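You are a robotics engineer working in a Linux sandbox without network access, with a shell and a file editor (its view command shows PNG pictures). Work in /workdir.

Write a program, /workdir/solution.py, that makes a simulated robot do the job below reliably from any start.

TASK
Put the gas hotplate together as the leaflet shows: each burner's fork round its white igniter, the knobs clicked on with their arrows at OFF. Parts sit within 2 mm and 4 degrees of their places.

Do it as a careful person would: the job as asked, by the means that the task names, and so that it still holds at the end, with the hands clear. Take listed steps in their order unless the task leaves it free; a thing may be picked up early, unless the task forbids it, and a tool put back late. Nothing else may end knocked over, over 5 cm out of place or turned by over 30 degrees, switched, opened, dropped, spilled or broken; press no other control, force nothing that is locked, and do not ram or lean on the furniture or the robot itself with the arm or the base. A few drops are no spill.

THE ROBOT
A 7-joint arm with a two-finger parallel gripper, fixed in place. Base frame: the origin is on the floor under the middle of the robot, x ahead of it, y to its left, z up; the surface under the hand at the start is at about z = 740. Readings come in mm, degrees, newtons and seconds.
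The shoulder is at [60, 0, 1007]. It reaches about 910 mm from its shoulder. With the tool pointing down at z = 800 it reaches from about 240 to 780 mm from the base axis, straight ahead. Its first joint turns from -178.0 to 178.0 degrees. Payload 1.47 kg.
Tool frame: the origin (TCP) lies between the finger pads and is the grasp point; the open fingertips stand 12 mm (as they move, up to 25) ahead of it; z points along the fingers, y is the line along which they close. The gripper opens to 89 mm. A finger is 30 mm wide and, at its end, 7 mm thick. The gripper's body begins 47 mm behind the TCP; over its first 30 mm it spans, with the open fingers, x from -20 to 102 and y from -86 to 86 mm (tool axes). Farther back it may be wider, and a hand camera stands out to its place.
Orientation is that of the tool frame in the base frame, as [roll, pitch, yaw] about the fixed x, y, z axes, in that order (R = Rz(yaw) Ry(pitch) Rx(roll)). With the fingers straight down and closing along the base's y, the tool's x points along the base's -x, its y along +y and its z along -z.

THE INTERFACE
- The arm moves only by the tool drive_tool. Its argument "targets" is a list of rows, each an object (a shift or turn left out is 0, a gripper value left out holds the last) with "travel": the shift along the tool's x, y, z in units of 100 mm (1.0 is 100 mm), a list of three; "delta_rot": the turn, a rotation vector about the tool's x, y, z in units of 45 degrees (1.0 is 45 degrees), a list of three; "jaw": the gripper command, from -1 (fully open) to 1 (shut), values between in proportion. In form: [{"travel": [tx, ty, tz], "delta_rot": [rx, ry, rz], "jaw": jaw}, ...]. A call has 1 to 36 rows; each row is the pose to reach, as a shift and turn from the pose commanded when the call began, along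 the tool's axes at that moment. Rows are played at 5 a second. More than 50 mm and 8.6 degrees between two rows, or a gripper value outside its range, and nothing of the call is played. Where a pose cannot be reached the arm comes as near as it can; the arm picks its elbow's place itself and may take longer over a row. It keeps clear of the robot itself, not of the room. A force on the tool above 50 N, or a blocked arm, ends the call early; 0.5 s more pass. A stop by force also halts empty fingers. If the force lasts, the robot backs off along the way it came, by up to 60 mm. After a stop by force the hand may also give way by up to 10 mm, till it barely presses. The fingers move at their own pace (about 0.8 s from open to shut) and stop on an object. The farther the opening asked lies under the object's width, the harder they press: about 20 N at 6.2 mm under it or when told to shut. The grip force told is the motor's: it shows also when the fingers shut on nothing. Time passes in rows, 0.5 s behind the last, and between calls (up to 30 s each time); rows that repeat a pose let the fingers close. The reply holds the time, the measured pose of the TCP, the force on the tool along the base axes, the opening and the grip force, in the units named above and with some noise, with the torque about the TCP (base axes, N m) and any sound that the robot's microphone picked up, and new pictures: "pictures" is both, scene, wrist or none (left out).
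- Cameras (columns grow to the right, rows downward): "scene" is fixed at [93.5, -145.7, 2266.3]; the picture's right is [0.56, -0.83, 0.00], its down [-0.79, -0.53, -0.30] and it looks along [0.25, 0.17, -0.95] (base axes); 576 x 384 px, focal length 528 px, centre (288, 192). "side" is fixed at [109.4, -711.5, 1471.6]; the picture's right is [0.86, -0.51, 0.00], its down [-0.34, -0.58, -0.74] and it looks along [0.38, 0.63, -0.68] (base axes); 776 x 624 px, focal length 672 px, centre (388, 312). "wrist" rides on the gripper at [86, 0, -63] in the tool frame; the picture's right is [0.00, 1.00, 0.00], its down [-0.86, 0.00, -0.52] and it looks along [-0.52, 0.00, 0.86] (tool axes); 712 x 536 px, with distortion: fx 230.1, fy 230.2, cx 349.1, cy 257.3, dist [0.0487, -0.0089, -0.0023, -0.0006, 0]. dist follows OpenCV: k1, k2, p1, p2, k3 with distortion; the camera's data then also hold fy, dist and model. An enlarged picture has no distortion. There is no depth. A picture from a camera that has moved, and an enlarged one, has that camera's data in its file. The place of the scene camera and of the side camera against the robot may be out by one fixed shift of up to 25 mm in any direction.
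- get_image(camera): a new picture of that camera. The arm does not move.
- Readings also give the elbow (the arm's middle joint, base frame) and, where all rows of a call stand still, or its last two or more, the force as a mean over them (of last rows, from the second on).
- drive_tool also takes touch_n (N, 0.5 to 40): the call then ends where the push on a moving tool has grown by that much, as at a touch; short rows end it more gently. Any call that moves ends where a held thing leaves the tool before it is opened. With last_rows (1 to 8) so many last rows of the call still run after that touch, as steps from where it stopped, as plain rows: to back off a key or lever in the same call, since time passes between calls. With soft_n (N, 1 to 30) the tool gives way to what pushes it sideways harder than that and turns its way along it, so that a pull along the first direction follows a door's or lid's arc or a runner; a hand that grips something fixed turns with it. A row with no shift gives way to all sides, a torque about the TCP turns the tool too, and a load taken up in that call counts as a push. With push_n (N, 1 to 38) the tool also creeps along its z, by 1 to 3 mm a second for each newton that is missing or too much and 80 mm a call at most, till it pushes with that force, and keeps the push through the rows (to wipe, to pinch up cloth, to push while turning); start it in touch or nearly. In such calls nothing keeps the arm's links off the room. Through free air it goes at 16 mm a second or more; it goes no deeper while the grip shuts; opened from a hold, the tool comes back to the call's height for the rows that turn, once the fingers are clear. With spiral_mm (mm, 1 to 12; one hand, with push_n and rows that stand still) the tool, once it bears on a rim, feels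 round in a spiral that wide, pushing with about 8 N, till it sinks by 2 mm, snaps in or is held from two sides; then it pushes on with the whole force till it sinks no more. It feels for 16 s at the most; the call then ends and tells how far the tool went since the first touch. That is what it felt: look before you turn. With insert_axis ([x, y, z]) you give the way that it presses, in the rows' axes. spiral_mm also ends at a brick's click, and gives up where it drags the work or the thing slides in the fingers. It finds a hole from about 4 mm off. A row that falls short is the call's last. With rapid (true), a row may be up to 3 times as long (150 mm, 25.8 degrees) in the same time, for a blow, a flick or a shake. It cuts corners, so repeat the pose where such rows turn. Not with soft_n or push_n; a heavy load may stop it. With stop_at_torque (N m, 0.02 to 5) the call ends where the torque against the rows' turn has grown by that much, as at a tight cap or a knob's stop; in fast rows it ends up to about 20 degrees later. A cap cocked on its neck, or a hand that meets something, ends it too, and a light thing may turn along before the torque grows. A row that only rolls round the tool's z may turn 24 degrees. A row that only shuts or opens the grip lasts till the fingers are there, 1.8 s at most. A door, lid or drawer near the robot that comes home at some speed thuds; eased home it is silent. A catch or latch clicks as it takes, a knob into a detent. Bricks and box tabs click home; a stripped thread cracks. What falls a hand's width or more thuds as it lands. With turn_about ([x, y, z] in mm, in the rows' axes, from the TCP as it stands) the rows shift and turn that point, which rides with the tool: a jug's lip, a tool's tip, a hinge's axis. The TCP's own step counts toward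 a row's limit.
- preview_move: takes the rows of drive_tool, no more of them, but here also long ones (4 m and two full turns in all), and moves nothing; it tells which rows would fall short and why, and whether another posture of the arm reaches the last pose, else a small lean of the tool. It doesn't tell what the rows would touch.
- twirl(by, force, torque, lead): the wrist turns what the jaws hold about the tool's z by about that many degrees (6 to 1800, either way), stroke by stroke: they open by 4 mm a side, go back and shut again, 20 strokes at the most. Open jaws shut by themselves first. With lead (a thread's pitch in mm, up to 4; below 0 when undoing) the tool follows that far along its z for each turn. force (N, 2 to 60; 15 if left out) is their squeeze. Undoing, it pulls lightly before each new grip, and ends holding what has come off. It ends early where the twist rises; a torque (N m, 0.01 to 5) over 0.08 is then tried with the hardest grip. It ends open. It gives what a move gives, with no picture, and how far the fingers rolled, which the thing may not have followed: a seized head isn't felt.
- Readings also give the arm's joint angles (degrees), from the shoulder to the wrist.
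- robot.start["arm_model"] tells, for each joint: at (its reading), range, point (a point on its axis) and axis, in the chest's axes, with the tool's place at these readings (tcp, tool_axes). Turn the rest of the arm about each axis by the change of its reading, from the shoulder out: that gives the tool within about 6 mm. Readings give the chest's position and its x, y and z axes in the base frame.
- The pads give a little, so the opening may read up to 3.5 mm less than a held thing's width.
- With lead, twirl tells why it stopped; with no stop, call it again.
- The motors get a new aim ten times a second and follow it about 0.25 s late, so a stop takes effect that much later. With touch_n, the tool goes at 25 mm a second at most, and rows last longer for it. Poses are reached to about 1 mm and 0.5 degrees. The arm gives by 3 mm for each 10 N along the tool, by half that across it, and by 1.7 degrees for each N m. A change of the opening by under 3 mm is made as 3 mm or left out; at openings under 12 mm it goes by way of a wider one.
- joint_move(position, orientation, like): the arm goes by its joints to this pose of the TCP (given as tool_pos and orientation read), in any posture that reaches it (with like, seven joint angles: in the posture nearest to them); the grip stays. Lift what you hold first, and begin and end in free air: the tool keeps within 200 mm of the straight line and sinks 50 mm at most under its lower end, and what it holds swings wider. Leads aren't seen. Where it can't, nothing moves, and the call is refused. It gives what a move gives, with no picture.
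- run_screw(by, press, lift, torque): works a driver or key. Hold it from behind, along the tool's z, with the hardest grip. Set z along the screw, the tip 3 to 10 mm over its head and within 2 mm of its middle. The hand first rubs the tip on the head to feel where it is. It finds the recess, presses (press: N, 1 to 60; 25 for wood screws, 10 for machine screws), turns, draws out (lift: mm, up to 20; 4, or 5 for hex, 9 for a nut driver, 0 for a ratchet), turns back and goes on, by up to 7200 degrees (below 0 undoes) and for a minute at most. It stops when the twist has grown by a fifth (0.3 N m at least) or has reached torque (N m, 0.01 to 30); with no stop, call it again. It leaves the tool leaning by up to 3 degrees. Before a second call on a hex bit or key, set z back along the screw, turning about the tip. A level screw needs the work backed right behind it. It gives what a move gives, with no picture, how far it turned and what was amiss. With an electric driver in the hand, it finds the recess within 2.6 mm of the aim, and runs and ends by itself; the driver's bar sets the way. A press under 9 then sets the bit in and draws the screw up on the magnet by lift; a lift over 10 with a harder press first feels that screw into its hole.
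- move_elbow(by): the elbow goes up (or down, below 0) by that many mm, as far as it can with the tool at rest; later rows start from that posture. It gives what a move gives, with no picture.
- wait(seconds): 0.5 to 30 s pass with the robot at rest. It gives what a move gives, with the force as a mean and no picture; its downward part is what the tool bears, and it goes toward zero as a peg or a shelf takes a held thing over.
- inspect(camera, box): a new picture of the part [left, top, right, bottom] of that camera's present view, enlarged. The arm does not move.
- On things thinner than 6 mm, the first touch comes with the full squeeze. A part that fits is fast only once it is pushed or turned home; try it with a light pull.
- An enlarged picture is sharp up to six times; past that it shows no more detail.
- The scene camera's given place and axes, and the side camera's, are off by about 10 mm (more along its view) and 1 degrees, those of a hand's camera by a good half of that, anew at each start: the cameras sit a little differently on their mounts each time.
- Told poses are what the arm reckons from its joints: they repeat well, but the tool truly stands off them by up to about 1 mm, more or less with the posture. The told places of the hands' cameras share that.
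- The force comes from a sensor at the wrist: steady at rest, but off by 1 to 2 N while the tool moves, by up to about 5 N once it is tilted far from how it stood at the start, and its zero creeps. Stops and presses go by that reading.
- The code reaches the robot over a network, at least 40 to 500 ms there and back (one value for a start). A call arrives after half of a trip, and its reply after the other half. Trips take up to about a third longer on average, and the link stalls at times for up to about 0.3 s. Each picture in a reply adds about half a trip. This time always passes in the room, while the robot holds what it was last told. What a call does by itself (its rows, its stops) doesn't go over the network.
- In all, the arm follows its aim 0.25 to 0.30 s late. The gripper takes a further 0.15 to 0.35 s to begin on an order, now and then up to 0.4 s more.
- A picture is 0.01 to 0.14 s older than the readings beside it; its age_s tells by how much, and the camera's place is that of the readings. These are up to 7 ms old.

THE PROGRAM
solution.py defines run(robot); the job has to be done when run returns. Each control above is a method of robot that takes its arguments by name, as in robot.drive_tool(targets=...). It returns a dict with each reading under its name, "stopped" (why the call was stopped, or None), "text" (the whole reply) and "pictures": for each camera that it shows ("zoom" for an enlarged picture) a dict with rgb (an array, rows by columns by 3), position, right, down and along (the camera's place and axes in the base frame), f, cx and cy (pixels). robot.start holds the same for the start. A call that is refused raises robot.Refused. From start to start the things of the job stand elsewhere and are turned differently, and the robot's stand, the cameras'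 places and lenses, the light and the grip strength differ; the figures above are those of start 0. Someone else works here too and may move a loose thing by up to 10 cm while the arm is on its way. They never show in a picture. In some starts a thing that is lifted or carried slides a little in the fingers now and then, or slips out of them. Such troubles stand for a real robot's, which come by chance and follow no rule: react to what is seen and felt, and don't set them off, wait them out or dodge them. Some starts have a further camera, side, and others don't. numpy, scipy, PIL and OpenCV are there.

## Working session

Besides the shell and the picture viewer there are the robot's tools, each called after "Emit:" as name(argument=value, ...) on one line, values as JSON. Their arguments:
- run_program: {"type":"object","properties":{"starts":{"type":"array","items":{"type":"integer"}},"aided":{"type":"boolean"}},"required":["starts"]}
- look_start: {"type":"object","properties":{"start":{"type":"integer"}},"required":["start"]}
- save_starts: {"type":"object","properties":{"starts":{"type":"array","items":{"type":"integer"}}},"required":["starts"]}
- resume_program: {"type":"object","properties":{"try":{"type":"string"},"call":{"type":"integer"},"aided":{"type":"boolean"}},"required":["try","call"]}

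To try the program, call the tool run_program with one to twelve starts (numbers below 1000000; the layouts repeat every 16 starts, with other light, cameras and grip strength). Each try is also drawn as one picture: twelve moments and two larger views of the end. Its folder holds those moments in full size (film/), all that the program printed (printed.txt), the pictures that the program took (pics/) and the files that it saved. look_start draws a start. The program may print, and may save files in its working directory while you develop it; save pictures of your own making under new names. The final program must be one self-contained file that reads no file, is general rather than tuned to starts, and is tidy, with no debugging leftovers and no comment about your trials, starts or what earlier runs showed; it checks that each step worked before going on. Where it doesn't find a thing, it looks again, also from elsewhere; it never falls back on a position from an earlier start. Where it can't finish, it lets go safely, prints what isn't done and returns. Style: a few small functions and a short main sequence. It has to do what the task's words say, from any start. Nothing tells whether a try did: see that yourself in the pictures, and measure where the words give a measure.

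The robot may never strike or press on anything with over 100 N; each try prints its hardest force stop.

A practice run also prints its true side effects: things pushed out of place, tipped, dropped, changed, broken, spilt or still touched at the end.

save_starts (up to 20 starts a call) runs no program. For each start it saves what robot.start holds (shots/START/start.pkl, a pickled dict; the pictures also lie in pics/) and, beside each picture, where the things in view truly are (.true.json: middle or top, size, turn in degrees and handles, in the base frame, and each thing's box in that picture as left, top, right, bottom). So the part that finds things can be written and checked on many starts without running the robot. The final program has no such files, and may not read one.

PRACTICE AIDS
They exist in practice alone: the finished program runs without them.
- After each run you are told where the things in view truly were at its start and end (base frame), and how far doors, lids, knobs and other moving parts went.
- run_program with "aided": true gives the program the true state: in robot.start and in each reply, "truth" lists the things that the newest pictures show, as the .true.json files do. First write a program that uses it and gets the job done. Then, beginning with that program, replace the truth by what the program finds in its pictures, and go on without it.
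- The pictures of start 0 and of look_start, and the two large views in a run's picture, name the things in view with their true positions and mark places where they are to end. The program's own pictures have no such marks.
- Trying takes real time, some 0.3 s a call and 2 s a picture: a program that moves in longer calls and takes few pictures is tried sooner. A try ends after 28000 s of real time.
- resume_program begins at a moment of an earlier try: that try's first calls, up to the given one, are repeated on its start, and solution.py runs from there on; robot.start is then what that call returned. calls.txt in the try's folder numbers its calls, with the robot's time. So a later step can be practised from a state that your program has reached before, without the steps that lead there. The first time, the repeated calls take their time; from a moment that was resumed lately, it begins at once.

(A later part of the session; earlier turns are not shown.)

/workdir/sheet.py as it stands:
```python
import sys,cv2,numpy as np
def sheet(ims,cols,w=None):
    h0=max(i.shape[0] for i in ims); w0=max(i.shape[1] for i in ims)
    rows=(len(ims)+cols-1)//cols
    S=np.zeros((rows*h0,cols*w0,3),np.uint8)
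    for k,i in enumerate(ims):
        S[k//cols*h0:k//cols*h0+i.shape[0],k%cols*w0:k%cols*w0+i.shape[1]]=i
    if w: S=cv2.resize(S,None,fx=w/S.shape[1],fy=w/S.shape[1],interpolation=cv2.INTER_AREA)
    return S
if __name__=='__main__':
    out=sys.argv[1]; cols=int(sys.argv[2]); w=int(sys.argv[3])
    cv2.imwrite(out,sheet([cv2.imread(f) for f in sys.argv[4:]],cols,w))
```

```bash
cd /workdir && cat src/c_arm.py src/d_vision.py
```

```text
# ---------------------------------------------------------------- the arm

SHOULDER = np.array([60.0, 0.0, 1007.0])
WIDEST = 89


def tip_depth(width):
    """How far the fingertips stand ahead of the TCP: they swing on links of 55 mm."""
    return np.sqrt(55 ** 2 - (width / 2 - 8.9) ** 2) - 29.5


def hand_boxes(width):
    """The fingers and the gripper's body as boxes (least corner, greatest corner) in the tool frame."""
    gap, tip = width / 2, tip_depth(width)
    finger = np.array([[(-15, gap, tip - 39), (15, gap + 7, tip)],
                       [(-8, gap, tip - 39), (8, gap + 13, tip - 11)],
                       [(-17, gap, tip - 55), (17, gap + 28, tip - 36)],
                       [(-17, gap, -95), (17, min(gap + 65, 86), tip - 55)]])
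    return np.vstack([finger, np.sort(finger * (1, -1, 1), axis=1), [[(-20, -50, -170), (20, 50, -47)]]])


def hand_points(width):
    """Points all over the hand, with its camera and the wrist."""
    mounts = [[(68, -20, -95), (108, 20, -42)], [(-60, -17, -130), (-20, 17, -75)], [(-48, -48, -290), (48, 48, -130)]]
    grids = [np.meshgrid(*map(np.linspace, low, high, np.minimum((high - low) // 10 + 2, 5).astype(int)))
             for low, high in np.vstack([hand_boxes(width), mounts])]
    return np.vstack([np.reshape(grid, (3, -1)).T for grid in grids])


def bearing(pose):
    """The direction from the shoulder to a pose."""
    return np.degrees(np.arctan2(pose[..., 1, 3], pose[..., 0, 3] - SHOULDER[0]))


def wrist_roll(tool):
    """0 where the camera is on the hand's far side. The last joint cannot pass 180."""
    return wrap(heading(tool) + 180 - bearing(tool))


def hand_pose(point, roll=0, tilt=0):
    """The tool pointing down at a point, at this wrist roll, then tilted with its camera up."""
    at = frame(*point)
    return at @ spin(bearing(at) + roll) @ frame(0, 0, 0, 180) @ frame(0, 0, 0, 0, tilt)


def between(start, goal, step):
    """Poses from the start to a goal that is turned little against it."""
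    change = values_of(inv(start) @ goal)
    count = int(max(norm(change[:3]) / step, norm(change[3:]) / 7.5)) + 1
    return list(start @ frames(np.outer(np.arange(1, count + 1) / count, change)))


def strain(tool):
    """What tool poses cost the arm: near full stretch, at the end of the roll, or with a straight wrist."""
    along = tool[..., :3, 2]
    flange = tool[..., :3, 3] - 247 * along - SHOULDER
    outward = unit(flange - along * np.sum(flange * along, axis=-1, keepdims=True))
    wrist = flange - 76 * outward
    reach = norm(wrist, axis=-1)
    droop = np.arccos(np.clip((reach ** 2 + 352 ** 2 - 298 ** 2) / (2 * 352 * reach), -1, 1))[..., None]
    forearm = unit(wrist) * np.cos(droop) - unit(UP - unit(wrist) * unit(wrist)[..., 2:]) * np.sin(droop)
    bend = np.degrees(np.arccos(np.clip(np.sum(forearm * along, axis=-1), -1, 1)))
    return (np.maximum(reach - 600, 0) * 0.5 + np.maximum(reach - 635, 0) * 20 + np.maximum(260 - reach, 0)
            + np.maximum(abs(wrist_roll(tool)) - 125, 0) ** 2 * 0.05 + np.maximum(30 - bend, 0) * 2)


class Arm:
    """Drives the tool through poses given in the base frame."""

    def __init__(self, robot):
        self.robot = robot
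        self.note(robot.start)
        self.aim = self.pose

    def note(self, reply):
        self.reply = reply
        self.width = reply["width"]
        self.pose = frame(*reply["tool_pos"])
        self.pose[:3, :3] = Rotation.from_euler("xyz", reply["orientation"], degrees=True).as_matrix()

    def play(self, poses, opening=None, **options):
        """One call, one row a pose. Tells whether it ran to its end."""
        steps = values_of(inv(self.aim) @ np.array(poses))
        rows = [{"travel": (step[:3] / 100).tolist(), "delta_rot": (step[3:] / 45).tolist()} for step in steps]
        if opening is not None:
            rows = [dict(row, jaw=float(np.clip(1 - 2 * opening / WIDEST, -1, 1))) for row in rows]
        self.note(self.robot.drive_tool(targets=rows, **options))
        complete = not self.reply["stopped"] and not any(key.startswith("out of reach") for key in self.reply)
        error = values_of(inv(poses[-1]) @ self.pose)
        if complete and norm(error[:3]) < 4 and norm(error[3:]) < 3:
            self.aim = poses[-1] @ frames(error * 0.25)
            return True
        self.aim = self.pose
        return False

    def path(self, goal, step):
        """Poses on the straight line to the goal, turning the way that the last joint allows."""
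        start, joint = self.aim, self.reply["joint angles"][6]
        roll = wrap(wrist_roll(start) + joint) - joint
        turn = wrist_roll(goal) - roll + wrap(bearing(goal) - bearing(start))
        if abs(wrap(turn)) < 15:
            turn = wrap(turn)
        rest = values_of(inv(start) @ spin(-turn) @ goal)[3:]
        shift = goal[:3, 3] - start[:3, 3]
        count = int(max(norm(shift) / step, (abs(turn) + norm(rest)) / 7.5)) + 1
        poses = []
        for share in np.arange(1, count + 1) / count:
            poses.append(spin(share * turn) @ start @ frame(0, 0, 0, *share * rest))
            poses[-1][:3, 3] = start[:3, 3] + share * shift
        return poses

    def follow(self, poses, opening=None, **options):
        return all(self.play(poses[k:k + 36], opening, **options) for k in range(0, len(poses), 36))

    def go(self, goal, opening=None, step=40, **options):
        return self.follow(between(self.aim, goal, step), opening, **options)

    def set_fingers(self, opening):
        self.play([self.aim] * 3, opening)


# ---------------------------------------------------------------- measuring with the hand camera

class View:
    """An enlarged (and so undistorted) picture, with the pose of the hand that took it."""

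    def __init__(self, picture, eye):
        self.rgb = picture["rgb"].astype(np.float32)
        self.focal, self.centre = picture["f"], np.array([picture["cx"], picture["cy"]])
        self.eye, self.width = eye, eye.arm.width
        self.tool = told_pose(picture) @ inv(eye.told_mount)

    @property
    def camera(self):
        return self.tool @ self.eye.mount

    def pixels(self, points):
        local = (points - self.camera[:3, 3]) @ self.camera[:3, :3]
        return self.centre + self.focal * local[..., :2] / np.maximum(local[..., 2:], 1)

    def colours(self, points, blur=0.8):
        """The colours at a table of points; blur is in pixels."""
        image = cv2.GaussianBlur(self.rgb, (0, 0), blur)
        return cv2.remap(image, self.pixels(points).astype(np.float32), None, cv2.INTER_LINEAR,
                         borderMode=cv2.BORDER_REPLICATE)

    def shows(self, points):
        """Which points lie in the picture and not behind the hand."""
        pixels = self.pixels(points)
        free = np.all((pixels > 4) & (pixels < np.array(self.rgb.shape[1::-1]) - 5), axis=-1)
        lens = self.eye.mount[:3, 3]
        rays = (points - self.tool[:3, 3]) @ self.tool[:3, :3] - lens + 1e-9
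        for low, high in hand_boxes(self.width):
            near, far = (low - 1.5 - lens) / rays, (high + 1.5 - lens) / rays
            enter, leave = np.minimum(near, far).max(axis=-1), np.maximum(near, far).min(axis=-1)
            free &= (enter > leave) | (enter > 1)
        return free

    def edges(self, shape, poses):
        """Where a shape's edges lie as seen from here, and the directions across them."""
        lens = apply(inv(poses), [self.camera[:3, 3]])
        across = unit(np.cross(shape[:, 0] - lens, shape[:, 4]))
        outermost = np.einsum("nkd,...nd->...nk", shape[:, :4], across).argmax(axis=-1)
        return apply(poses, shape[np.arange(len(shape)), outermost]), across @ np.swapaxes(poses[..., :3, :3], -1, -2)

    def contrast(self, points, across, shade, scale):
        """How strong an edge is at each of a table of points, between samples about scale mm to its sides."""
        pixel = norm(points.mean(axis=(0, 1)) - self.camera[:3, 3]) / self.focal
        half = max(scale, 1.3 * pixel)
        step = np.subtract(*np.split(self.colours(np.hstack([points - half * across, points + half * across]),
                                                  0.6 * half / pixel), 2, axis=1))
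        return norm(step, axis=-1) * (shade * step.sum(axis=-1) >= 0)


def told_pose(picture):
    pose = frame(*picture["position"])
    pose[:3, :3] = Rotation.from_matrix(np.c_[picture["right"], picture["down"], picture["along"]]).as_matrix()
    return pose


class Eye:
    """The hand camera. Its mount is its pose in the tool frame."""

    def __init__(self, robot, arm):
        self.robot, self.arm = robot, arm
        picture = robot.start["pictures"]["wrist"]
        self.lens = np.array([[picture["f"], 0, picture["cx"]], [0, picture.get("fy", picture["f"]), picture["cy"]], [0, 0, 1]])
        self.distortion = np.array(picture.get("dist", np.zeros(5)), float)
        self.size = np.array(picture["rgb"].shape[1::-1])
        self.mount = self.told_mount = inv(arm.pose) @ told_pose(picture)

    def look(self, points=None):
        """A picture that takes in these points, or the whole view."""
        middle = half = self.size / 2
        if points is not None:
            local = apply(inv(self.arm.pose @ self.mount), points)
            rays = np.clip(local / np.maximum(local[:, 2:], 1), -1.7, 1.7)
            pixels = cv2.projectPoints(rays, np.zeros(3), np.zeros(3), self.lens, self.distortion)[0][:, 0]
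            low, high = np.clip(pixels.min(axis=0), 0, self.size), np.clip(pixels.max(axis=0), 0, self.size)
            half = half * np.clip(np.max((high - low) / self.size) * 1.1, 1 / 7, 1)
            middle = np.clip((low + high) / 2, half, self.size - half)
        box = np.r_[middle - half, middle + half].round().astype(int).tolist()
        return View(self.robot.inspect(camera="wrist", box=box)["pictures"]["zoom"], self)


def extent(shape, pose, margin):
    """Points round a shape, to frame a picture of it."""
    points = shape[:, :4].reshape(-1, 3)[::3]
    return apply(pose, np.vstack([points + margin * np.array(way) for way in ((1, 0, 0), (-1, 0, 0), (0, 1, 0), (0, -1, 0))]))


def edge_score(shape, views, poses, scale):
    """For each pose, how well the shape's edges fall on edges of the pictures."""
    total = 0
    for view in views:
        seen = view.shows(view.edges(shape, poses[0])[0])
        if seen.any():
            strength = view.contrast(*view.edges(shape[seen], poses), shape[seen, 5, 0], scale)
            total = total + np.sum(strength / (strength + 40), axis=1)
    return total + np.zeros(len(poses))


def search(shape, views, pose, spread, pivot):
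    """The best pose within about a spread of this one, by random trials that close in."""
    random = np.random.default_rng(0)
    shape = shape[random.permutation(len(shape))[:160]]
    levers = norm(shape[:, 0] - pivot[:3, 3], axis=1).mean() * np.pi / 180
    reach = np.max(spread * [1, 1, 1, levers, levers, levers])
    trials, size = np.zeros((1, 6)), reach
    while True:
        trials = trials[np.arange(500) % len(trials)]
        trials[20:] += random.normal(size=(480, 6)) * np.minimum(spread, size / np.r_[1, 1, 1, levers, levers, levers])
        poses = pose @ pivot @ frames(trials) @ inv(pivot)
        score = edge_score(shape, views, poses, max(size / 3, 0.3)) - 0.5 * np.sum((trials / spread) ** 2, axis=1)
        trials = trials[np.argsort(-score)[:20]]
        if size < 0.5:
            return pose @ pivot @ frames(trials[0]) @ inv(pivot)
        size *= 0.55


def edge_offsets(shape, view, pose, reach):
    """For each edge sample in view: its place, the direction across it, the way to the picture's edge, a weight."""
    points, across = view.edges(shape, pose)
    seen = view.shows(points)
    points, across, ways = points[seen], across[seen], np.linspace(-reach, reach, 31)
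    if not seen.any():
        return points, across, np.zeros(0), np.zeros(0)
    strength = view.contrast(points[:, None] + ways[:, None] * across[:, None], across[:, None], shape[seen, 5, :1], reach / 8)
    left, mid, right = strength[:, :-2], strength[:, 1:-1], strength[:, 2:]
    peaks = mid * (mid >= left) * (mid > right)
    rows, best = np.arange(len(points)), np.argmax(peaks * np.exp(-(ways[1:-1] / reach) ** 2), axis=1)
    left, mid, right, peak = (a[rows, best] for a in (left, mid, right, peaks))
    fraction = np.clip(0.5 * (right - left) / np.maximum(2 * mid - left - right, 1e-6), -1, 1)
    return points, across, ways[best + 1] + fraction * (ways[1] - ways[0]), peak ** 2 / (peak ** 2 + 15 ** 2)


def motion_rows(points, across, pose):
    """How far edges move across themselves for small shifts and turns about a pose."""
    across = across @ pose[:3, :3]
    return np.hstack([across, np.radians(np.cross(apply(inv(pose), points), across))])


def robust_step(rows, offsets, weights, scale, spread, so_far):
    """The change that best closes the offsets, ignoring stray ones; the total change is expected within spread."""
    step = np.zeros(len(spread))
    for _ in range(6):
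        weight = weights / (1 + ((offsets - rows @ step) / scale) ** 2) / 0.6 ** 2
        step = np.linalg.solve((rows.T * weight) @ rows + np.diag(spread ** -2.0),
                               (rows.T * weight) @ offsets - so_far / spread ** 2)
    return step


def fit(shape, views, pose, spread, pivot=np.eye(4)):
    """A shape's pose, and the share of its edges that the pictures confirm.

    spread tells how far off the given pose may be: three shifts and three turns, in the pivot's frame."""
    spread = np.maximum(spread, 1e-3)
    found = search(shape, views, pose, spread, pivot)
    for reach in (1.5, 1.0, 0.8, 0.8):
        points, across, offsets, weights = map(np.concatenate, zip(*[edge_offsets(shape, v, found, reach) for v in views]))
        rows = motion_rows(points, across, found @ pivot)
        step = robust_step(rows, offsets, weights, reach / 4, spread, values_of(inv(pose @ pivot) @ found @ pivot))
        found = found @ pivot @ frames(step) @ inv(pivot)
    confirmed = np.sum(weights * (abs(offsets - rows @ step) < 0.4))
    return found, confirmed / max(len(weights), len(shape) / 3)


def calibrate(eye, views, base):
    """Fits the camera's mount and the hotplate's pose together to views of its two plates."""
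    spread, start = np.array([50, 50, 20, 0.05, 0.05, 20, 8, 8, 8, 1.5, 1.5, 1.5]), base
    for reach in (14, 10, 6, 4, 2.5, 1.5, 1.2):
        rows, offsets, weights = [], [], []
        for view in views:
            points, across, offset, weight = edge_offsets(PLATE_EDGES, view, base, reach)
            rows.append(np.hstack([motion_rows(points, across, base), -motion_rows(points, across, view.camera)]))
            offsets.append(offset)
            weights.append(weight)
        rows, offsets, weights = map(np.concatenate, (rows, offsets, weights))
        so_far = np.r_[values_of(inv(start) @ base), values_of(inv(eye.told_mount) @ eye.mount)]
        step = robust_step(rows, offsets, weights, reach / 2.5, spread, so_far)
        base, eye.mount = base @ frames(step[:6]), eye.mount @ frames(step[6:])
    return base, np.mean(weights * (abs(offsets - rows @ step) < 0.8))
```

```bash
cd /workdir && cat src/e_survey.py src/f_job.py
```

```text
# ---------------------------------------------------------------- finding things on the table
# A map is an array over the table, with a row for each y and a column for each x.

CELL = 2
LEAFLET_SLOPE = 2.5
CORNER = np.array([100, -860])
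MAP = CORNER + CELL * np.dstack(np.meshgrid(np.arange(510), np.arange(860))).astype(float)


def cells(points):
    """The maps' column and row under each point."""
    return np.clip(np.rint((points[..., :2] - CORNER) / CELL), 0, np.array(MAP.shape[1::-1]) - 1).astype(np.int32)


def ramp(values, zero, one):
    return np.clip((values - zero) / (one - zero), 0, 1)


def tints(views, height):
    """Maps of how much each place at this height looks like the table and like each kind of part."""
    points = np.dstack([MAP, np.full(MAP.shape[:2], height)])
    total, weights = 1e-6, 1e-6
    for view in views:
        bluish = view.rgb[(view.rgb[..., 2] > 1.2 * view.rgb[..., 0]) & (view.rgb[..., 2] > 60)]
        coarse = points[2::5, 2::5]
        weight = view.shows(coarse) * unit(coarse - view.camera[:3, 3])[..., 2] ** 6
        weight = cv2.resize(cv2.erode(weight, np.ones((3, 3))), MAP.shape[1::-1])[..., None]
        if len(bluish):
            total, weights = total + weight * view.colours(points, 0.5) / np.median(bluish, axis=0), weights + weight
    colours = np.float32(total / weights * np.ones(points.shape))
    bare = np.float32((colours[..., :1] < 1.25 * colours[..., 2:]) & (abs(colours[..., 1:2] - 1.05) < 0.35))
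    table = (cv2.blur(colours * bare, (70, 70)) + 0.02) / (cv2.blur(bare, (70, 70))[..., None] + 0.02)
    red, green, blue = np.moveaxis(colours / table, 2, 0)
    warmth, redness = (red - blue) / (red + blue + 0.1), ramp((red - green) / (red + green + 0.1), 0.3, 0.5)
    neutral = ramp(warmth, 0.45, 0.33)
    return {"table": ramp(warmth, 0.1, 0.06) * ramp(green, 0.3, 0.5) * (np.squeeze(weights) > 1e-4),
            "white": ramp(warmth + 0.15 * (green - 1), 0.05, 0.11) * ramp(green, 0.45, 0.65) * neutral,
            "cream": ramp(warmth, 0.1, 0.16) * ramp(green, 1, 1.25) * neutral,
            "black": ramp(green, 0.65, 0.4) * neutral,
            "brass": (1 - neutral) * (1 - redness) * ramp(green, 0.25, 0.45),
            "red": redness}


def match(inside, outside, depth, size, period):
    """The place and turn at which an outline best has one map inside it and the other round it, and its score.

    depth tells for points (x, y) how far inside the outline they lie."""
    steps = np.arange(-(size // CELL) - 8, size // CELL + 9) * CELL
    grid = np.dstack([*np.meshgrid(steps, steps), np.zeros((len(steps),) * 2)])
    best = -1, None
    for turn in range(0, period or 1, 4):
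        inward = depth((grid @ spin(turn)[:3, :3])[..., :2])
        score = 1
        for layer, zone in ((inside, inward > 0), (outside, (inward < -4) & (inward > -12))):
            score = score * cv2.filter2D(np.float32(layer), -1, np.float32(zone / zone.sum()))
        _, peak, _, (column, row) = cv2.minMaxLoc(score)
        if peak > best[0]:
            best = peak, frame(*MAP[row, column], 0, 0, 0, turn)
    return best


def deck_depth(points):
    """How far points lie inside the hotplate's bare top."""
    low, high = np.array(OUTLINE[0]), np.array(OUTLINE[2])
    rim = np.minimum(points - low, high - points).min(axis=-1)
    return np.min([rim] + [norm(points - at, axis=-1) - radius for at, radius in PLATES], axis=0)


def find_hotplate(views, height):
    cream = tints(views, height)["cream"]
    score, pose = match(cream, 1 - cream, deck_depth, 400, 360)
    if score < 0.5:
        raise Trouble("the hotplate is not to be seen")
    return raised(pose, height)


def find_part(part, views, floor, free):
    """Where a part lies on a surface, looked for where the map free is set. None if it is not there."""
    inner, outer = part.radii
    order = np.inf if part.period == 90 else 2

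    def depth(points):
        radius = norm(points, order, axis=-1)
        return np.minimum(outer - radius, radius - inner if inner else outer)

    looks = tints(views, floor + part.face)
    score, pose = match(looks[part.colour] * free, (1 - looks[part.colour] + looks["table"]) / 2,
                        depth, int(outer * 1.5), part.period % 360)
    return raised(pose, floor) if score > 0.4 else None


def table_and_leaflet(views, base):
    """A map of the table's top round the hotplate, and one of how high the leaflet stands over it."""
    blue = tints(views, base[2, 3] - DECK)["table"] > 0.5
    blue = cv2.morphologyEx(np.uint8(blue), cv2.MORPH_OPEN, np.ones((15, 15)))
    top = cv2.fillConvexPoly(np.zeros_like(blue), cv2.convexHull(cv2.findNonZero(blue)), 1)
    cv2.fillConvexPoly(top, cells(apply(base, np.c_[OUTLINE, np.zeros(4)])), 0)
    paper = cv2.morphologyEx(top & ~blue, cv2.MORPH_OPEN, np.ones((110, 15)))
    paper[MAP[..., 0] < base[0, 3] + 200] = 0
    behind = np.maximum.accumulate(cv2.dilate(paper, np.ones((15, 9))), axis=1)
    return top & ~behind, np.minimum(np.cumsum(behind, axis=1) * CELL * LEAFLET_SLOPE, 400)


# ---------------------------------------------------------------- the job

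TABLE = 740


def solid_points(part):
    """Points on a part's outside, in its own frame."""
    points = part.shape[:, :4].reshape(-1, 3)
    return np.unique(np.vstack([points, points * (1, 1, 0)]).round(), axis=0)


def depth_in(heights, points):
    """How deep points lie under a map of heights."""
    column, row = np.moveaxis(cells(points), -1, 0)
    return heights[row, column] - points[..., 2]


class Job:
    """What is known of the hotplate, its parts and the table, and what the hand holds."""

    def __init__(self, robot):
        self.arm = Arm(robot)
        self.eye = Eye(robot, self.arm)
        self.parts = leaflet_parts()
        self.base = None
        self.leaflet = np.zeros(MAP.shape[:2])
        self.load = None        # the part in the fingers
        self.held = None        # its pose in the tool frame

    def seat(self, part):
        return self.base @ frame(*part.seat)

    def heights(self, margin, leave_out=()):
        """A map of how high things stand within a margin of each place."""
        if self.base is None:
            return np.full(MAP.shape[:2], TABLE + DECK + 100.0)
        table = self.base[2, 3] - DECK
        heights = np.full(MAP.shape[:2], table, np.float32)
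        cv2.fillConvexPoly(heights, cells(apply(self.base, np.c_[OUTLINE, np.zeros(4)])), table + DECK)
        points = np.vstack([apply(self.base, [(*at, 37) for at in IGNITERS] + [(*at, 18) for at in (LARGE, SMALL)])]
                           + [apply(part.pose, solid_points(part)) for part in self.parts
                              if part.pose is not None and part not in leave_out])
        np.maximum.at(heights, tuple(cells(points).T[::-1]), points[:, 2])
        round_patch = cv2.getStructuringElement(cv2.MORPH_ELLIPSE, (2 * (margin // CELL) + 1,) * 2)
        return np.maximum(cv2.dilate(heights, round_patch), table + self.leaflet)


def travel(job, goal, opening=None):
    """Takes the hand, with what it holds, up, over everything on the way, and down to the goal."""
    arm = job.arm
    points = hand_points(max(arm.width, opening or 0))
    if job.load:
        points = np.vstack([points, apply(job.held, solid_points(job.load))])
    path = np.array([arm.aim] + arm.path(goal, 28))
    needs = np.maximum(depth_in(job.heights(24, [job.load]), apply(path, points)).max(axis=1) + 20, 0)
    apart = abs(np.subtract.outer(np.arange(len(path)), np.arange(len(path))))
    lifts = np.max(needs - 25 * np.maximum(apart - 1, 0), axis=1)
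    path = [raised(pose, lift) for pose, lift in zip(path, lifts)]
    rows = between(arm.aim, path[0], 25) + path + between(path[-1], goal, 25)
    if not arm.follow(rows, opening):
        raise Trouble(f"the arm was held up on its way ({arm.reply['stopped'] or 'out of reach'})")


def look_over_table(job):
    side = np.sign(bearing(job.arm.pose)) or 1
    views = []
    for angle in np.radians([50, 25, 0, -25, -50]) * side:
        travel(job, hand_pose(SHOULDER + (420 * np.cos(angle), 420 * np.sin(angle), 55), 0, 35), WIDEST)
        views.append(job.eye.look())
    return views


def measure_hotplate(job, views):
    """Finds the hotplate and calibrates the hand camera on it."""
    base = find_hotplate(views, TABLE + DECK)
    middle, views = apply(base, [np.r_[np.add(LARGE, SMALL) / 2, 0]])[0], []
    for roll, tilt, height in ((0, 32, 160), (-110, 0, 140), (-55, -20, 150), (0, 0, 130), (55, -20, 150), (110, 20, 150)):
        travel(job, hand_pose(middle + height * UP, roll, tilt))
        views.append(job.eye.look(extent(PLATE_EDGES, base, 15)))
    base, quality = calibrate(job.eye, views, base)
    if quality < 0.7:
        raise Trouble("the hotplate could not be measured")
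    job.base = base


def find_parts(job, views):
    """Notes where the loose parts lie, largest first."""
    free, job.leaflet = table_and_leaflet(views, job.base)
    for part in sorted(job.parts, key=lambda part: -part.radii[1]):
        if not part.done:
            part.pose = find_part(part, views, job.base[2, 3] - DECK, free)
            if part.pose is not None and part.period != 90:
                cv2.circle(free, cells(part.pose[:3, 3]), int(part.radii[1] + 6) // CELL, 0, -1)


def measure(job, part, spread, turns=(0,)):
    """Takes a picture of a part that lies about where it is thought to, and notes its true pose."""
    view = job.eye.look(extent(part.shape, part.pose, 8 + 2 * spread[0]))
    pose, quality = max((fit(part.shape, [view], part.pose @ spin(turn), spread) for turn in turns), key=lambda f: f[1])
    if quality < 0.25:
        raise Trouble(f"the {part.name} is not where it was")
    part.pose = pose


def measure_turn(job, part):
    """Looks at a part from above to see how it is turned."""
    tilt = np.clip((norm(part.pose[:2, 3] - SHOULDER[:2]) - 400) / 12, 0, 36)
    travel(job, hand_pose(part.pose[:3, 3], 0, tilt) @ frame(-25, 0, -125), WIDEST)
    measure(job, part, (4, 4, 0.3, 0, 0, 10), range(0, 360, 24))


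def plan_grip(job, part):
    """The tool's pose on the part, and the part's turn on its seat, that suit the arm best at both ends."""
    choices = grips(part)
    stacked = [other for other in job.parts if other.done and other.seat[:2] == part.seat[:2]]
    points = hand_points(part.width + PLAY)
    maps = [job.heights(margin, stacked + [part]) for margin in (4, 12)]

    def cost(tools):
        spots = apply(tools, points)
        clash = [np.clip(depth_in(heights, spots) + 2, 0, 10).sum(axis=-1) for heights in maps]
        return strain(tools) + strain(raised(tools, 70)) + clash[0] + 0.1 * clash[1]

    taking, putting = part.pose @ choices, job.seat(part) @ choices
    total = (cost(taking)[:, None] + cost(putting) + np.array(TILTS) * (4 if part.hold[1] else 0.7)
             + 0.03 * (abs(wrist_roll(taking))[:, None] + abs(wrist_roll(putting))))
    if part.period == 360:
        total[~np.eye(len(choices), dtype=bool)] = np.inf
    start, end, side, tilt = np.unravel_index(total.argmin(), total.shape)
    return choices[start, side, tilt], heading(choices[end, side, tilt] @ inv(choices[start, side, tilt])), total.min()


PLAY = 12


def pick_up(job, part, grip):
    arm = job.arm
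    travel(job, raised(part.pose @ grip, 60), part.width + PLAY)
    measure(job, part, (4, 4, 0.3, 0, 0, 3 if part.period else 0))
    tool = part.pose @ grip
    if not (arm.go(raised(tool, 22), step=20) and arm.go(tool, step=3, touch_n=5)):
        raise Trouble(f"the fingers met something on their way to the {part.name}")
    arm.set_fingers(0)
    if not -4.5 < arm.width - part.width < 3:
        raise Trouble(f"the fingers did not close on the {part.name}")
    job.load, job.held = part, inv(arm.pose) @ part.pose


def measure_load(job):
    """Notes how the part sits in the fingers."""
    part, tool = job.load, job.arm.pose
    view = job.eye.look(extent(part.shape, tool @ job.held, 8))
    pivot = inv(job.held) @ frame(0, 0, tip_depth(part.width) - 4)
    pose, quality = fit(part.shape, [view], view.tool @ job.held, (2, 0.7, 1.5, 2, 3, 2 if part.period else 0.5), pivot)
    if quality < 0.25:
        raise Trouble(f"the {part.name} is not in the fingers")
    job.held = inv(view.tool) @ pose


def set_down(job, part, turn):
    """Lowers the part on to its seat until it bears there."""
    arm, seat = job.arm, job.seat(part) @ spin(turn)
    travel(job, raised(seat, part.entry + 8) @ inv(job.held))
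    for _ in range(3):
        measure_load(job)
        arm.go(raised(seat, part.entry + 3) @ inv(job.held))
        arm.go(raised(seat, -3) @ inv(job.held), step=2, touch_n=4)
        if part.colour == "red":
            press_home(job)
        if (inv(seat) @ arm.pose @ job.held)[2, 3] < 2:
            return
        arm.go(raised(seat, part.entry + 8) @ inv(job.held), step=10)
    raise Trouble(f"the {part.name} does not go on to its seat")


def press_home(job):
    arm = job.arm
    for force in (10, 20, 30, 38):
        arm.play([arm.aim] * 6, push_n=force)
        if "click" in arm.reply["text"]:
            break
    arm.go(raised(arm.pose, 0.3 * force))


def let_go(job):
    arm = job.arm
    opening = 14
    if job.load:
        job.load.pose, opening = arm.pose @ job.held, max(job.load.width + 6, 14)
    job.load = None
    arm.set_fingers(max(opening, arm.width))
    arm.go(raised(arm.aim, 60), step=12)


def seated(job, part):
    measure(job, part, (1.5, 1.5, 2, 2, 2, 2 if part.period else 0))
    error = inv(job.seat(part)) @ part.pose
    return norm(error[:3, 3]) < 2.5 and lean(error) < 3 and abs(wrap(heading(error), part.period or 1e-6)) < 3.5


def mount(job, part):
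    for _ in range(3):
        try:
            if part.pose is None:
                find_parts(job, look_over_table(job))
            if part.pose is None:
                continue
            if part.period == 360:
                measure_turn(job, part)
            grip, turn, _ = plan_grip(job, part)
            pick_up(job, part, grip)
            set_down(job, part, turn)
            let_go(job)
            seated(job, part)
            part.done = True
            return
        except Trouble as trouble:
            print(trouble)
            if job.load:
                let_go(job)
                part.done = True
                return
            let_go(job)
            part.pose = None


def run(robot):
    job = Job(robot)
    views = look_over_table(job)
    measure_hotplate(job, views)
    find_parts(job, views)
    for part in job.parts:
        mount(job, part)
    travel(job, hand_pose(job.base[:3, 3] + 220 * UP), WIDEST)
    job.eye.look()
```

```bash
cd /workdir && cat dbg/log.py dev.py show.py && ls runs runs/011* && ls start0/pics shots | head -60
```

```text
import pickle, traceback
np.set_printoptions(precision=1,suppress=True,linewidth=200)
_G=globals(); _L=[]; _T=[]; _J=[None]; _ctx=['']
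def _say(*a): _T.append(' '.join(str(x) for x in a))
def _wrap(name,after=None):
    f=_G[name]
    def g(*a,**k):
        old=_ctx[0]; _ctx[0]=name
        try: r=f(*a,**k)
        except Trouble as t:
            _say('!!',name,t); raise
        finally: _ctx[0]=old
        if after: after(r,*a,**k)
        return r
    _G[name]=g
_look=Eye.look
def look(self,points=None):
    v=_look(self,points); v.n=len(_L); j=_J[0]
    _L.append(dict(tag=_ctx[0],jpg=cv2.imencode('.png',v.rgb.astype(np.uint8))[1],focal=v.focal,centre=v.centre,tool=v.tool,width=v.width,told=self.told_mount,mount=self.mount,fits=[],
       base=j.base if j else None,part=_J[1] if len(_J)>1 else None))
    return v
Eye.look=look
_fit=fit
def fit(shape,views,pose,spread,pivot=np.eye(4)):
    r=_fit(shape,views,pose,spread,pivot); _L[views[0].n]['fits'].append(dict(prior=pose,pose=r[0],q=r[1],spread=spread,pivot=pivot,n=len(shape))); return r
def _best():
    f=max(_L[-1]['fits'],key=lambda f:f['q']); return '#%d q%.2f d%s'%(len(_L)-1,f['q'],values_of(inv(f['prior']@f['pivot'])@f['pose']@f['pivot']))
_play=Arm.play
def play(self,poses,opening=None,**o):
    ok=_play(self,poses,opening,**o); r=self.reply
    extra={k:v for k,v in r.items() if k not in('stopped','text','time','tool_pos','orientation','ft_force','torque','width','gripper_force','joint angles','elbow','chest position','chest axes','pictures','truth')}
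    extra={k:v for k,v in extra.items() if not k.startswith(('joints allow','mean'))}
    _say('   .',_ctx[0],len(poses),o or '',opening,'ok' if ok else 'NO',r['tool_pos'],'e',self.pose[:3,3]-poses[-1][:3,3],'F',r['ft_force'],'T',r['torque'],'w',r['width'],'J',np.round(r['joint angles']).astype(int),r['stopped'] or '',extra or '','t',r['time'])
    return ok
Arm.play=play
_wrap('measure',lambda r,j,p,*a:_say('  measure',_best(),values_of(p.pose)[:3]))
_wrap('measure_load',lambda r,j:_say('  load',_best()))
_wrap('plan_grip',lambda r,j,p:_say('  plan tilt %.0f roll %.0f -> %.0f cost %.0f'%(lean(r[0]),wrist_roll(p.pose@r[0]),wrist_roll(j.seat(p)@spin(r[1])@r[0]),r[2])))
_wrap('set_down',lambda r,j,p,*a:_say('  down',values_of(inv(j.seat(p))@j.arm.pose@j.held)))
_wrap('seated',lambda r,j,p:_say('  seated',r,values_of(inv(j.seat(p))@p.pose)))
_wrap('measure_hotplate',lambda r,j,*a:_say('base',values_of(j.base),values_of(inv(j.eye.told_mount)@j.eye.mount)))
_wrap('find_parts',lambda r,j,*a:_say('found',[None if p.pose is None else p.pose[:2,3].round().astype(int).tolist() for p in j.parts]))
for _n in('travel','pick_up','let_go','press_home','look_over_table'):
    if _n in _G: _wrap(_n)
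_mount=mount
def mount(j,p):
    _J[:]=[j,p.name]; _say('==',p.name); return _mount(j,p)
_run=run
def run(robot):
    try: _run(robot)
    except Exception: print(traceback.format_exc())
    pickle.dump(_L,open('log.pkl','wb')); open('log.txt','w').write('\n'.join(_T)+'\n')
import glob,json,pickle,cv2,numpy as np,types,sys
from sheet import sheet
S=types.ModuleType('S'); sys.modules['S']=S
exec(''.join(open(f).read() for f in sorted(glob.glob('/workdir/src/[a-y]*.py'))),S.__dict__)
globals().update({k:v for k,v in S.__dict__.items() if not k.startswith('__')})
class FakeArm: width=88.7
class FakeEye:
    def __init__(s,told,mount=None): s.told_mount=told; s.mount=told if mount is None else mount; s.arm=FakeArm()
def eye_of(start):
    a=FakeArm(); S.Arm.note(a,start); return FakeEye(inv(a.pose)@told_pose(start['pictures']['wrist']))
def overlay(v,shape,pose,im=None,col=(0,255,0),gamma=1):
    if im is None: im=np.ascontiguousarray((255*(v.rgb[...,::-1]/255)**gamma).astype(np.uint8))
    P,n=v.edges(shape,pose); ok=v.shows(P)
    for u in v.pixels(P)[ok]: cv2.circle(im,(int(round(u[0]*16)),int(round(u[1]*16))),18,col,-1,cv2.LINE_AA,4)
    return im
def txt(im,t,y=22):
    cv2.putText(im,t,(4,y),0,.7,(0,0,0),4); cv2.putText(im,t,(4,y),0,.7,(0,255,255),1); return im
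np.set_printoptions(precision=2,suppress=True,linewidth=170)
PARTS={p.name:p for p in leaflet_parts()}
def load_run(d):
    L=pickle.load(open(glob.glob(f'/workdir/runs/{d}*/log.pkl')[0],'rb')); out=[]
    eye=FakeEye(L[0]['told'],L[-1]['mount'])
    for k,l in enumerate(L):
        v=View.__new__(View); v.rgb=cv2.imdecode(l['jpg'],1).astype(np.float32); v.focal=l['focal']; v.centre=l['centre']; v.tool=l['tool']; v.width=l['width']; v.eye=eye
        v.tag=l['tag']; v.part=PARTS.get(l['part']); v.base=l['base']; v.fits=l['fits']; v.n=k; v.fit=max(l['fits'],key=lambda f:f['q']) if l['fits'] else None; out.append(v)
    return out
def show(V,ids,cols=4,w=2000,gamma=.8,out='v/a.png'):
    ims=[]
    for k in ids:
        v=V[k]; im=np.ascontiguousarray((255*(v.rgb[...,::-1]/255)**gamma).astype(np.uint8))
        if v.fit:
            sh=v.part.shape if v.part is not None and len(v.part.shape)==v.fit['n'] else S.FITTING_EDGES if v.fit['n']==len(S.FITTING_EDGES) else None
            if sh is not None: overlay(v,sh,v.fit['pose'],im)
        ims.append(txt(im,'%d %s %s'%(k,v.tag,'%.2f'%v.fit['q'] if v.fit else '')))
    cv2.imwrite(out,sheet(ims,cols,w))
from dev import *
V=load_run(sys.argv[1]); ids=[int(a) for a in sys.argv[2:]]
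c=min(len(ids),4 if len(ids)>9 else 3); show(V,ids,c,min(2000,712*c))
runs:
002_start1
003_start1
004_start1
005_start1
006_start1
007_start1
008_start1
009_start16
009_start21
010_start18
010_start19
010_start20
010_start22
010_start25
010_start29
010_start30
010_start43
011_start17

runs/011_start17:
calls.txt
film
film.png
log.pkl
log.txt
pics
printed.txt
solution.py
shots:
0
1
10
11
12
13
14
15
2
3
4
5
6
7
8
9

start0/pics:
000_scene.json
000_scene.png
000_side.json
000_side.png
000_wrist.json
000_wrist.png
```

View /workdir/start0/pics/000_side.png

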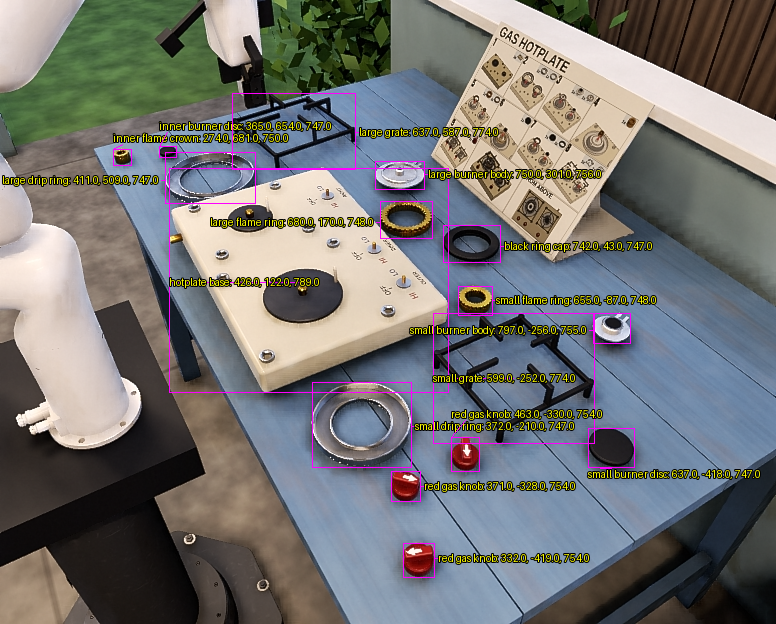

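```bash
cd /workdir && cat runs/011_start17/printed.txt | cut -c1-300 | head -60; grep -v '^   \.' runs/011_start17/log.txt | cut -c1-200
```

```text
the small drip ring does not go on to its seat
the large burner body does not go on to its seat
the small burner body does not go on to its seat
the inner flame crown does not go on to its seat
the large flame ring does not go on to its seat
the inner burner disc does not go on to its seat
the black ring cap does not go on to its seat
the small burner disc does not go on to its seat
the arm was held up on its way (out of reach)
the small grate does not go on to its seat
base [455.3 164.6 799.8  -0.    0.  -89.2] [-0.5 -1.6 -6.5 -0.  -0.7 -0.2]
found [[410, 418], [338, -274], [704, 256], [718, -130], [432, 552], [722, 120], [714, -292], [320, 594], [732, -18], [786, -388], [700, 552], [540, -298], [476, -528], [400, -468], [340, -446]]
== large drip ring
  plan tilt 0 roll 1 -> -4 cost 0
  measure #11 q0.55 d[ 0.1 -0.   0.1 -0.   0.   0. ] [410.1 418.  739.9]
  load #12 q0.71 d[ 0.   0.3 -0.8  1.9 -0.1 -0. ]
  load #13 q0.68 d[ 0.3 -0.1 -0.7 -0.1 -0.2 -0. ]
  down [-0.3 -0.5  1.2  0.2  0.1 59.7]
  measure #14 q0.62 d[ 1.5  0.4 -1.4 -0.4  0.1 -0. ] [456.3 164.5 799.6]
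  seated True [ 0.1  1.  -0.2 -0.2  0.  59.7]
== small drip ring
  plan tilt 0 roll 4 -> 0 cost 0
  measure #15 q0.61 d[-1.1 -0.4 -0.3 -0.  -0.   0. ] [ 336.9 -274.4  739.5]
  load #16 q0.72 d[ 1.2 -0.9 -1.4 -1.3  0.5  0.1]
  load #17 q0.75 d[-0.  -0.2 -0.1  0.  -0.7 -0. ]
  load #18 q0.76 d[-0.1 -0.1 -0.1  0.1 -1.3 -0. ]
!! set_down the small drip ring does not go on to its seat
== large burner body
  measure #19 q0.98 d[ 0.4  1.   0.2  0.   0.  19.1] [705.  255.5 740. ]
  plan tilt 12 roll 2 -> -12 cost 9
  measure #20 q0.90 d[ 0.1 -0.2  0.2 -0.  -0.   0.1] [704.8 255.4 740.2]
  load #21 q0.76 d[-2.1  0.7 -0.7 -0.3 -0.4 -0.1]
  load #22 q0.84 d[ 0.1  0.   0.5 -0.2 -4.3  0.3]
  load #23 q0.88 d[ 0.1  0.   0.4 -0.3 -3.  -0.1]
!! set_down the large burner body does not go on to its seat
== small burner body
  measure #24 q0.97 d[ 1.6  0.1  0.2  0.  -0.   5.8] [ 718.6 -131.5  739.9]
  plan tilt 0 roll 5 -> -19 cost 2
  measure #25 q0.91 d[-0.1 -0.4  0.1 -0.   0.   0.2] [ 718.2 -131.6  740.1]
  load #26 q0.77 d[-1.9  0.4 -0.1 -0.1  1.7  1.3]
  load #27 q0.77 d[-0.1  0.   0.  -0.1  0.1  0.2]
  load #28 q0.93 d[-0.6 -0.   0.5  0.4 -3.8 -1.8]
!! set_down the small burner body does not go on to its seat
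== inner flame crown
  plan tilt 0 roll 4 -> -2 cost 0
  measure #29 q0.44 d[ 1.9  1.2 -0.1  0.   0.  -0. ] [433.9 553.2 739.6]
  load #30 q0.49 d[-2.1  0.4  0.1  0.4  0.5  0. ]
  load #31 q0.51 d[-1.   0.   0.3 -0.5 -1.5 -0. ]
  load #32 q0.48 d[-0.  -0.  -0.1 -0.  -0.   0. ]
!! set_down the inner flame crown does not go on to its seat
== large flame ring
  plan tilt 0 roll 6 -> 3 cost 0
  measure #33 q0.40 d[ 3.7 -0.7  0.2 -0.   0.  -0. ] [725.7 119.3 740. ]
  load #34 q0.42 d[ 0.9  1.  -0.5  1.8  0.9 -0. ]
  load #35 q0.43 d[ 0.1  0.1 -0.2  0.6  0.7 -0. ]
  load #36 q0.43 d[-0.   0.  -0.1 -0.1 -0.2  0. ]
!! set_down the large flame ring does not go on to its seat
== small flame ring
  plan tilt 12 roll 4 -> 1 cost 9
  measure #37 q0.50 d[ 2.4 -2.2  0.3  0.   0.  -0. ] [ 716.4 -294.2  740. ]
  load #38 q0.33 d[-1.6  0.5  0.3 -0.3 -1.4 -0. ]
  load #39 q0.28 d[-0.9  0.1  0.8 -0.1 -0.7 -0. ]
  down [  0.2  -0.    1.5   0.   -0.3 100. ]
  measure #40 q0.43 d[ 1.4  0.2 -1.  -0.3 -0.1  0. ] [459.8 -70.2 822.6]
  seated True [ -0.2   1.3   0.4  -0.1  -0.7 100. ]
== inner burner disc
  plan tilt 0 roll 4 -> -2 cost 0
  measure #41 q0.92 d[-2.   3.8 -0.1  0.  -0.   0. ] [318.  597.8 739.7]
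  load #42 q0.66 d[-1.1  0.9 -0.3 -0.2  0.6 -0. ]
  load #43 q0.68 d[-0.3  0.2  0.2  0.2  0.2 -0. ]
  load #44 q0.74 d[-0.2  0.   0.2  0.1 -0.1 -0. ]
!! set_down the inner burner disc does not go on to its seat
== black ring cap
  plan tilt 0 roll -5 -> 4 cost 0
  measure #45 q0.36 d[ 3.9 -2.1  0.4  0.   0.   0. ] [735.9 -20.1 740.2]
  load #46 q0.86 d[ 1.5 -0.6 -0.7 -0.1 -0.1  0.1]
  load #47 q0.88 d[ 0.  -0.1 -0.  -0.1 -0.2  0. ]
  load #48 q0.88 d[-0.   0.   0.  -0.1 -0.3 -0. ]
!! set_down the black ring cap does not go on to its seat
== small burner disc
  plan tilt 38 roll -12 -> -60 cost 43
  measure #49 q0.96 d[ 4.1 -4.6 -0.2 -0.  -0.   0. ] [ 790.1 -392.6  739.5]
  load #50 q0.82 d[-1.3  1.   0.  -0.7 -0.3 -0.1]
  load #51 q0.81 d[ 0.   0.  -0.  -0.  -0.2 -0. ]
  load #52 q0.82 d[-0.   0.   0.1  0.1 -0.2  0. ]
!! set_down the small burner disc does not go on to its seat
== large grate
  plan tilt 38 roll -18 -> 75 cost 29
  measure #53 q0.32 d[ 1.4 -0.3 -0.1  0.   0.   1.2] [701.4 552.3 739.6]
!! travel the arm was held up on its way (out of reach)
!! set_down the arm was held up on its way (out of reach)
== small grate
  plan tilt 0 roll 17 -> 10 cost 1
  measure #54 q0.35 d[-1.3  0.5 -0.  -0.   0.   0.5] [ 539.2 -299.1  739.7]
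  load #55 q0.63 d[-2.6  0.3  1.7 -0.3  0.4 -0.1]
  load #56 q0.72 d[-0.1  0.2  0.1  0.1 -0.1 -0. ]
  load #57 q0.68 d[-0.   0.2 -0.   0.1  0.4  0. ]
!! set_down the small grate does not go on to its seat
== red gas knob
  measure #58 q0.93 d[ -3.8  -2.5   0.   -0.   -0.  -32.5] [ 477.2 -532.4  739.8]
  plan tilt 0 roll 1 -> 140 cost 30
  measure #59 q0.84 d[-0.5 -0.3  0.  -0.  -0.  -0.4] [ 477.  -533.   739.8]
  load #60 q0.90 d[-1.1  1.  -0.2 -0.3 -0.2 -0.2]
  down [-0.3  0.5 -1.   0.3  0.1  0.2]
  measure #61 q0.88 d[-0.3 -0.3  1.  -0.2 -0.  -0.3] [303.9 213.1 802.9]
  seated True [-0.6  0.2  0.   0.1  0.1 -0.1]
== red gas knob
  measure #62 q0.97 d[ 1.1 -2.5  0.  -0.   0.  38.1] [ 399.9 -470.7  739.8]
  plan tilt 12 roll -22 -> 156 cost 110
  measure #63 q0.87 d[-0.1  0.2  0.   0.  -0.   0.5] [ 399.8 -470.5  739.8]
  load #64 q0.93 d[-0.6  0.5 -0.1 -0.1  0.1 -0.5]
  down [-0.2  0.  -1.3  0.8  0.2  0.2]
  measure #65 q0.91 d[-0.3  0.   1.4 -0.6 -0.1 -0.3] [305.  113.  802.9]
  seated True [-0.5  0.   0.1  0.1  0.1 -0. ]
== red gas knob
  measure #66 q0.93 d[ 0.4  1.8 -0.  -0.  -0.   4.9] [ 339.2 -447.7  739.7]
  plan tilt 0 roll -39 -> 17 cost 90
  measure #67 q0.84 d[ 0.2  0.   0.   0.   0.  -0.1] [ 339.  -447.7  739.8]
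  load #68 q0.91 d[-0.2  1.1 -0.4 -0.3  0.5  0.3]
  load #69 q0.90 d[-0.7  0.1 -0.7 -0.   0.3 -0.2]
  load #70 q0.91 d[ 0.1 -0.  -0.4 -0.   1.  -0.1]
  down [ 0.5 -1.6  0.3  0.4 -0.1 -0.1]
  measure #71 q0.87 d[-0.5  1.8 -0.1 -0.1  0.2 -0.1] [307.7 -72.5 802.9]
  seated True [ 0.   0.1  0.1  0.3  0.1 -0.2]
```

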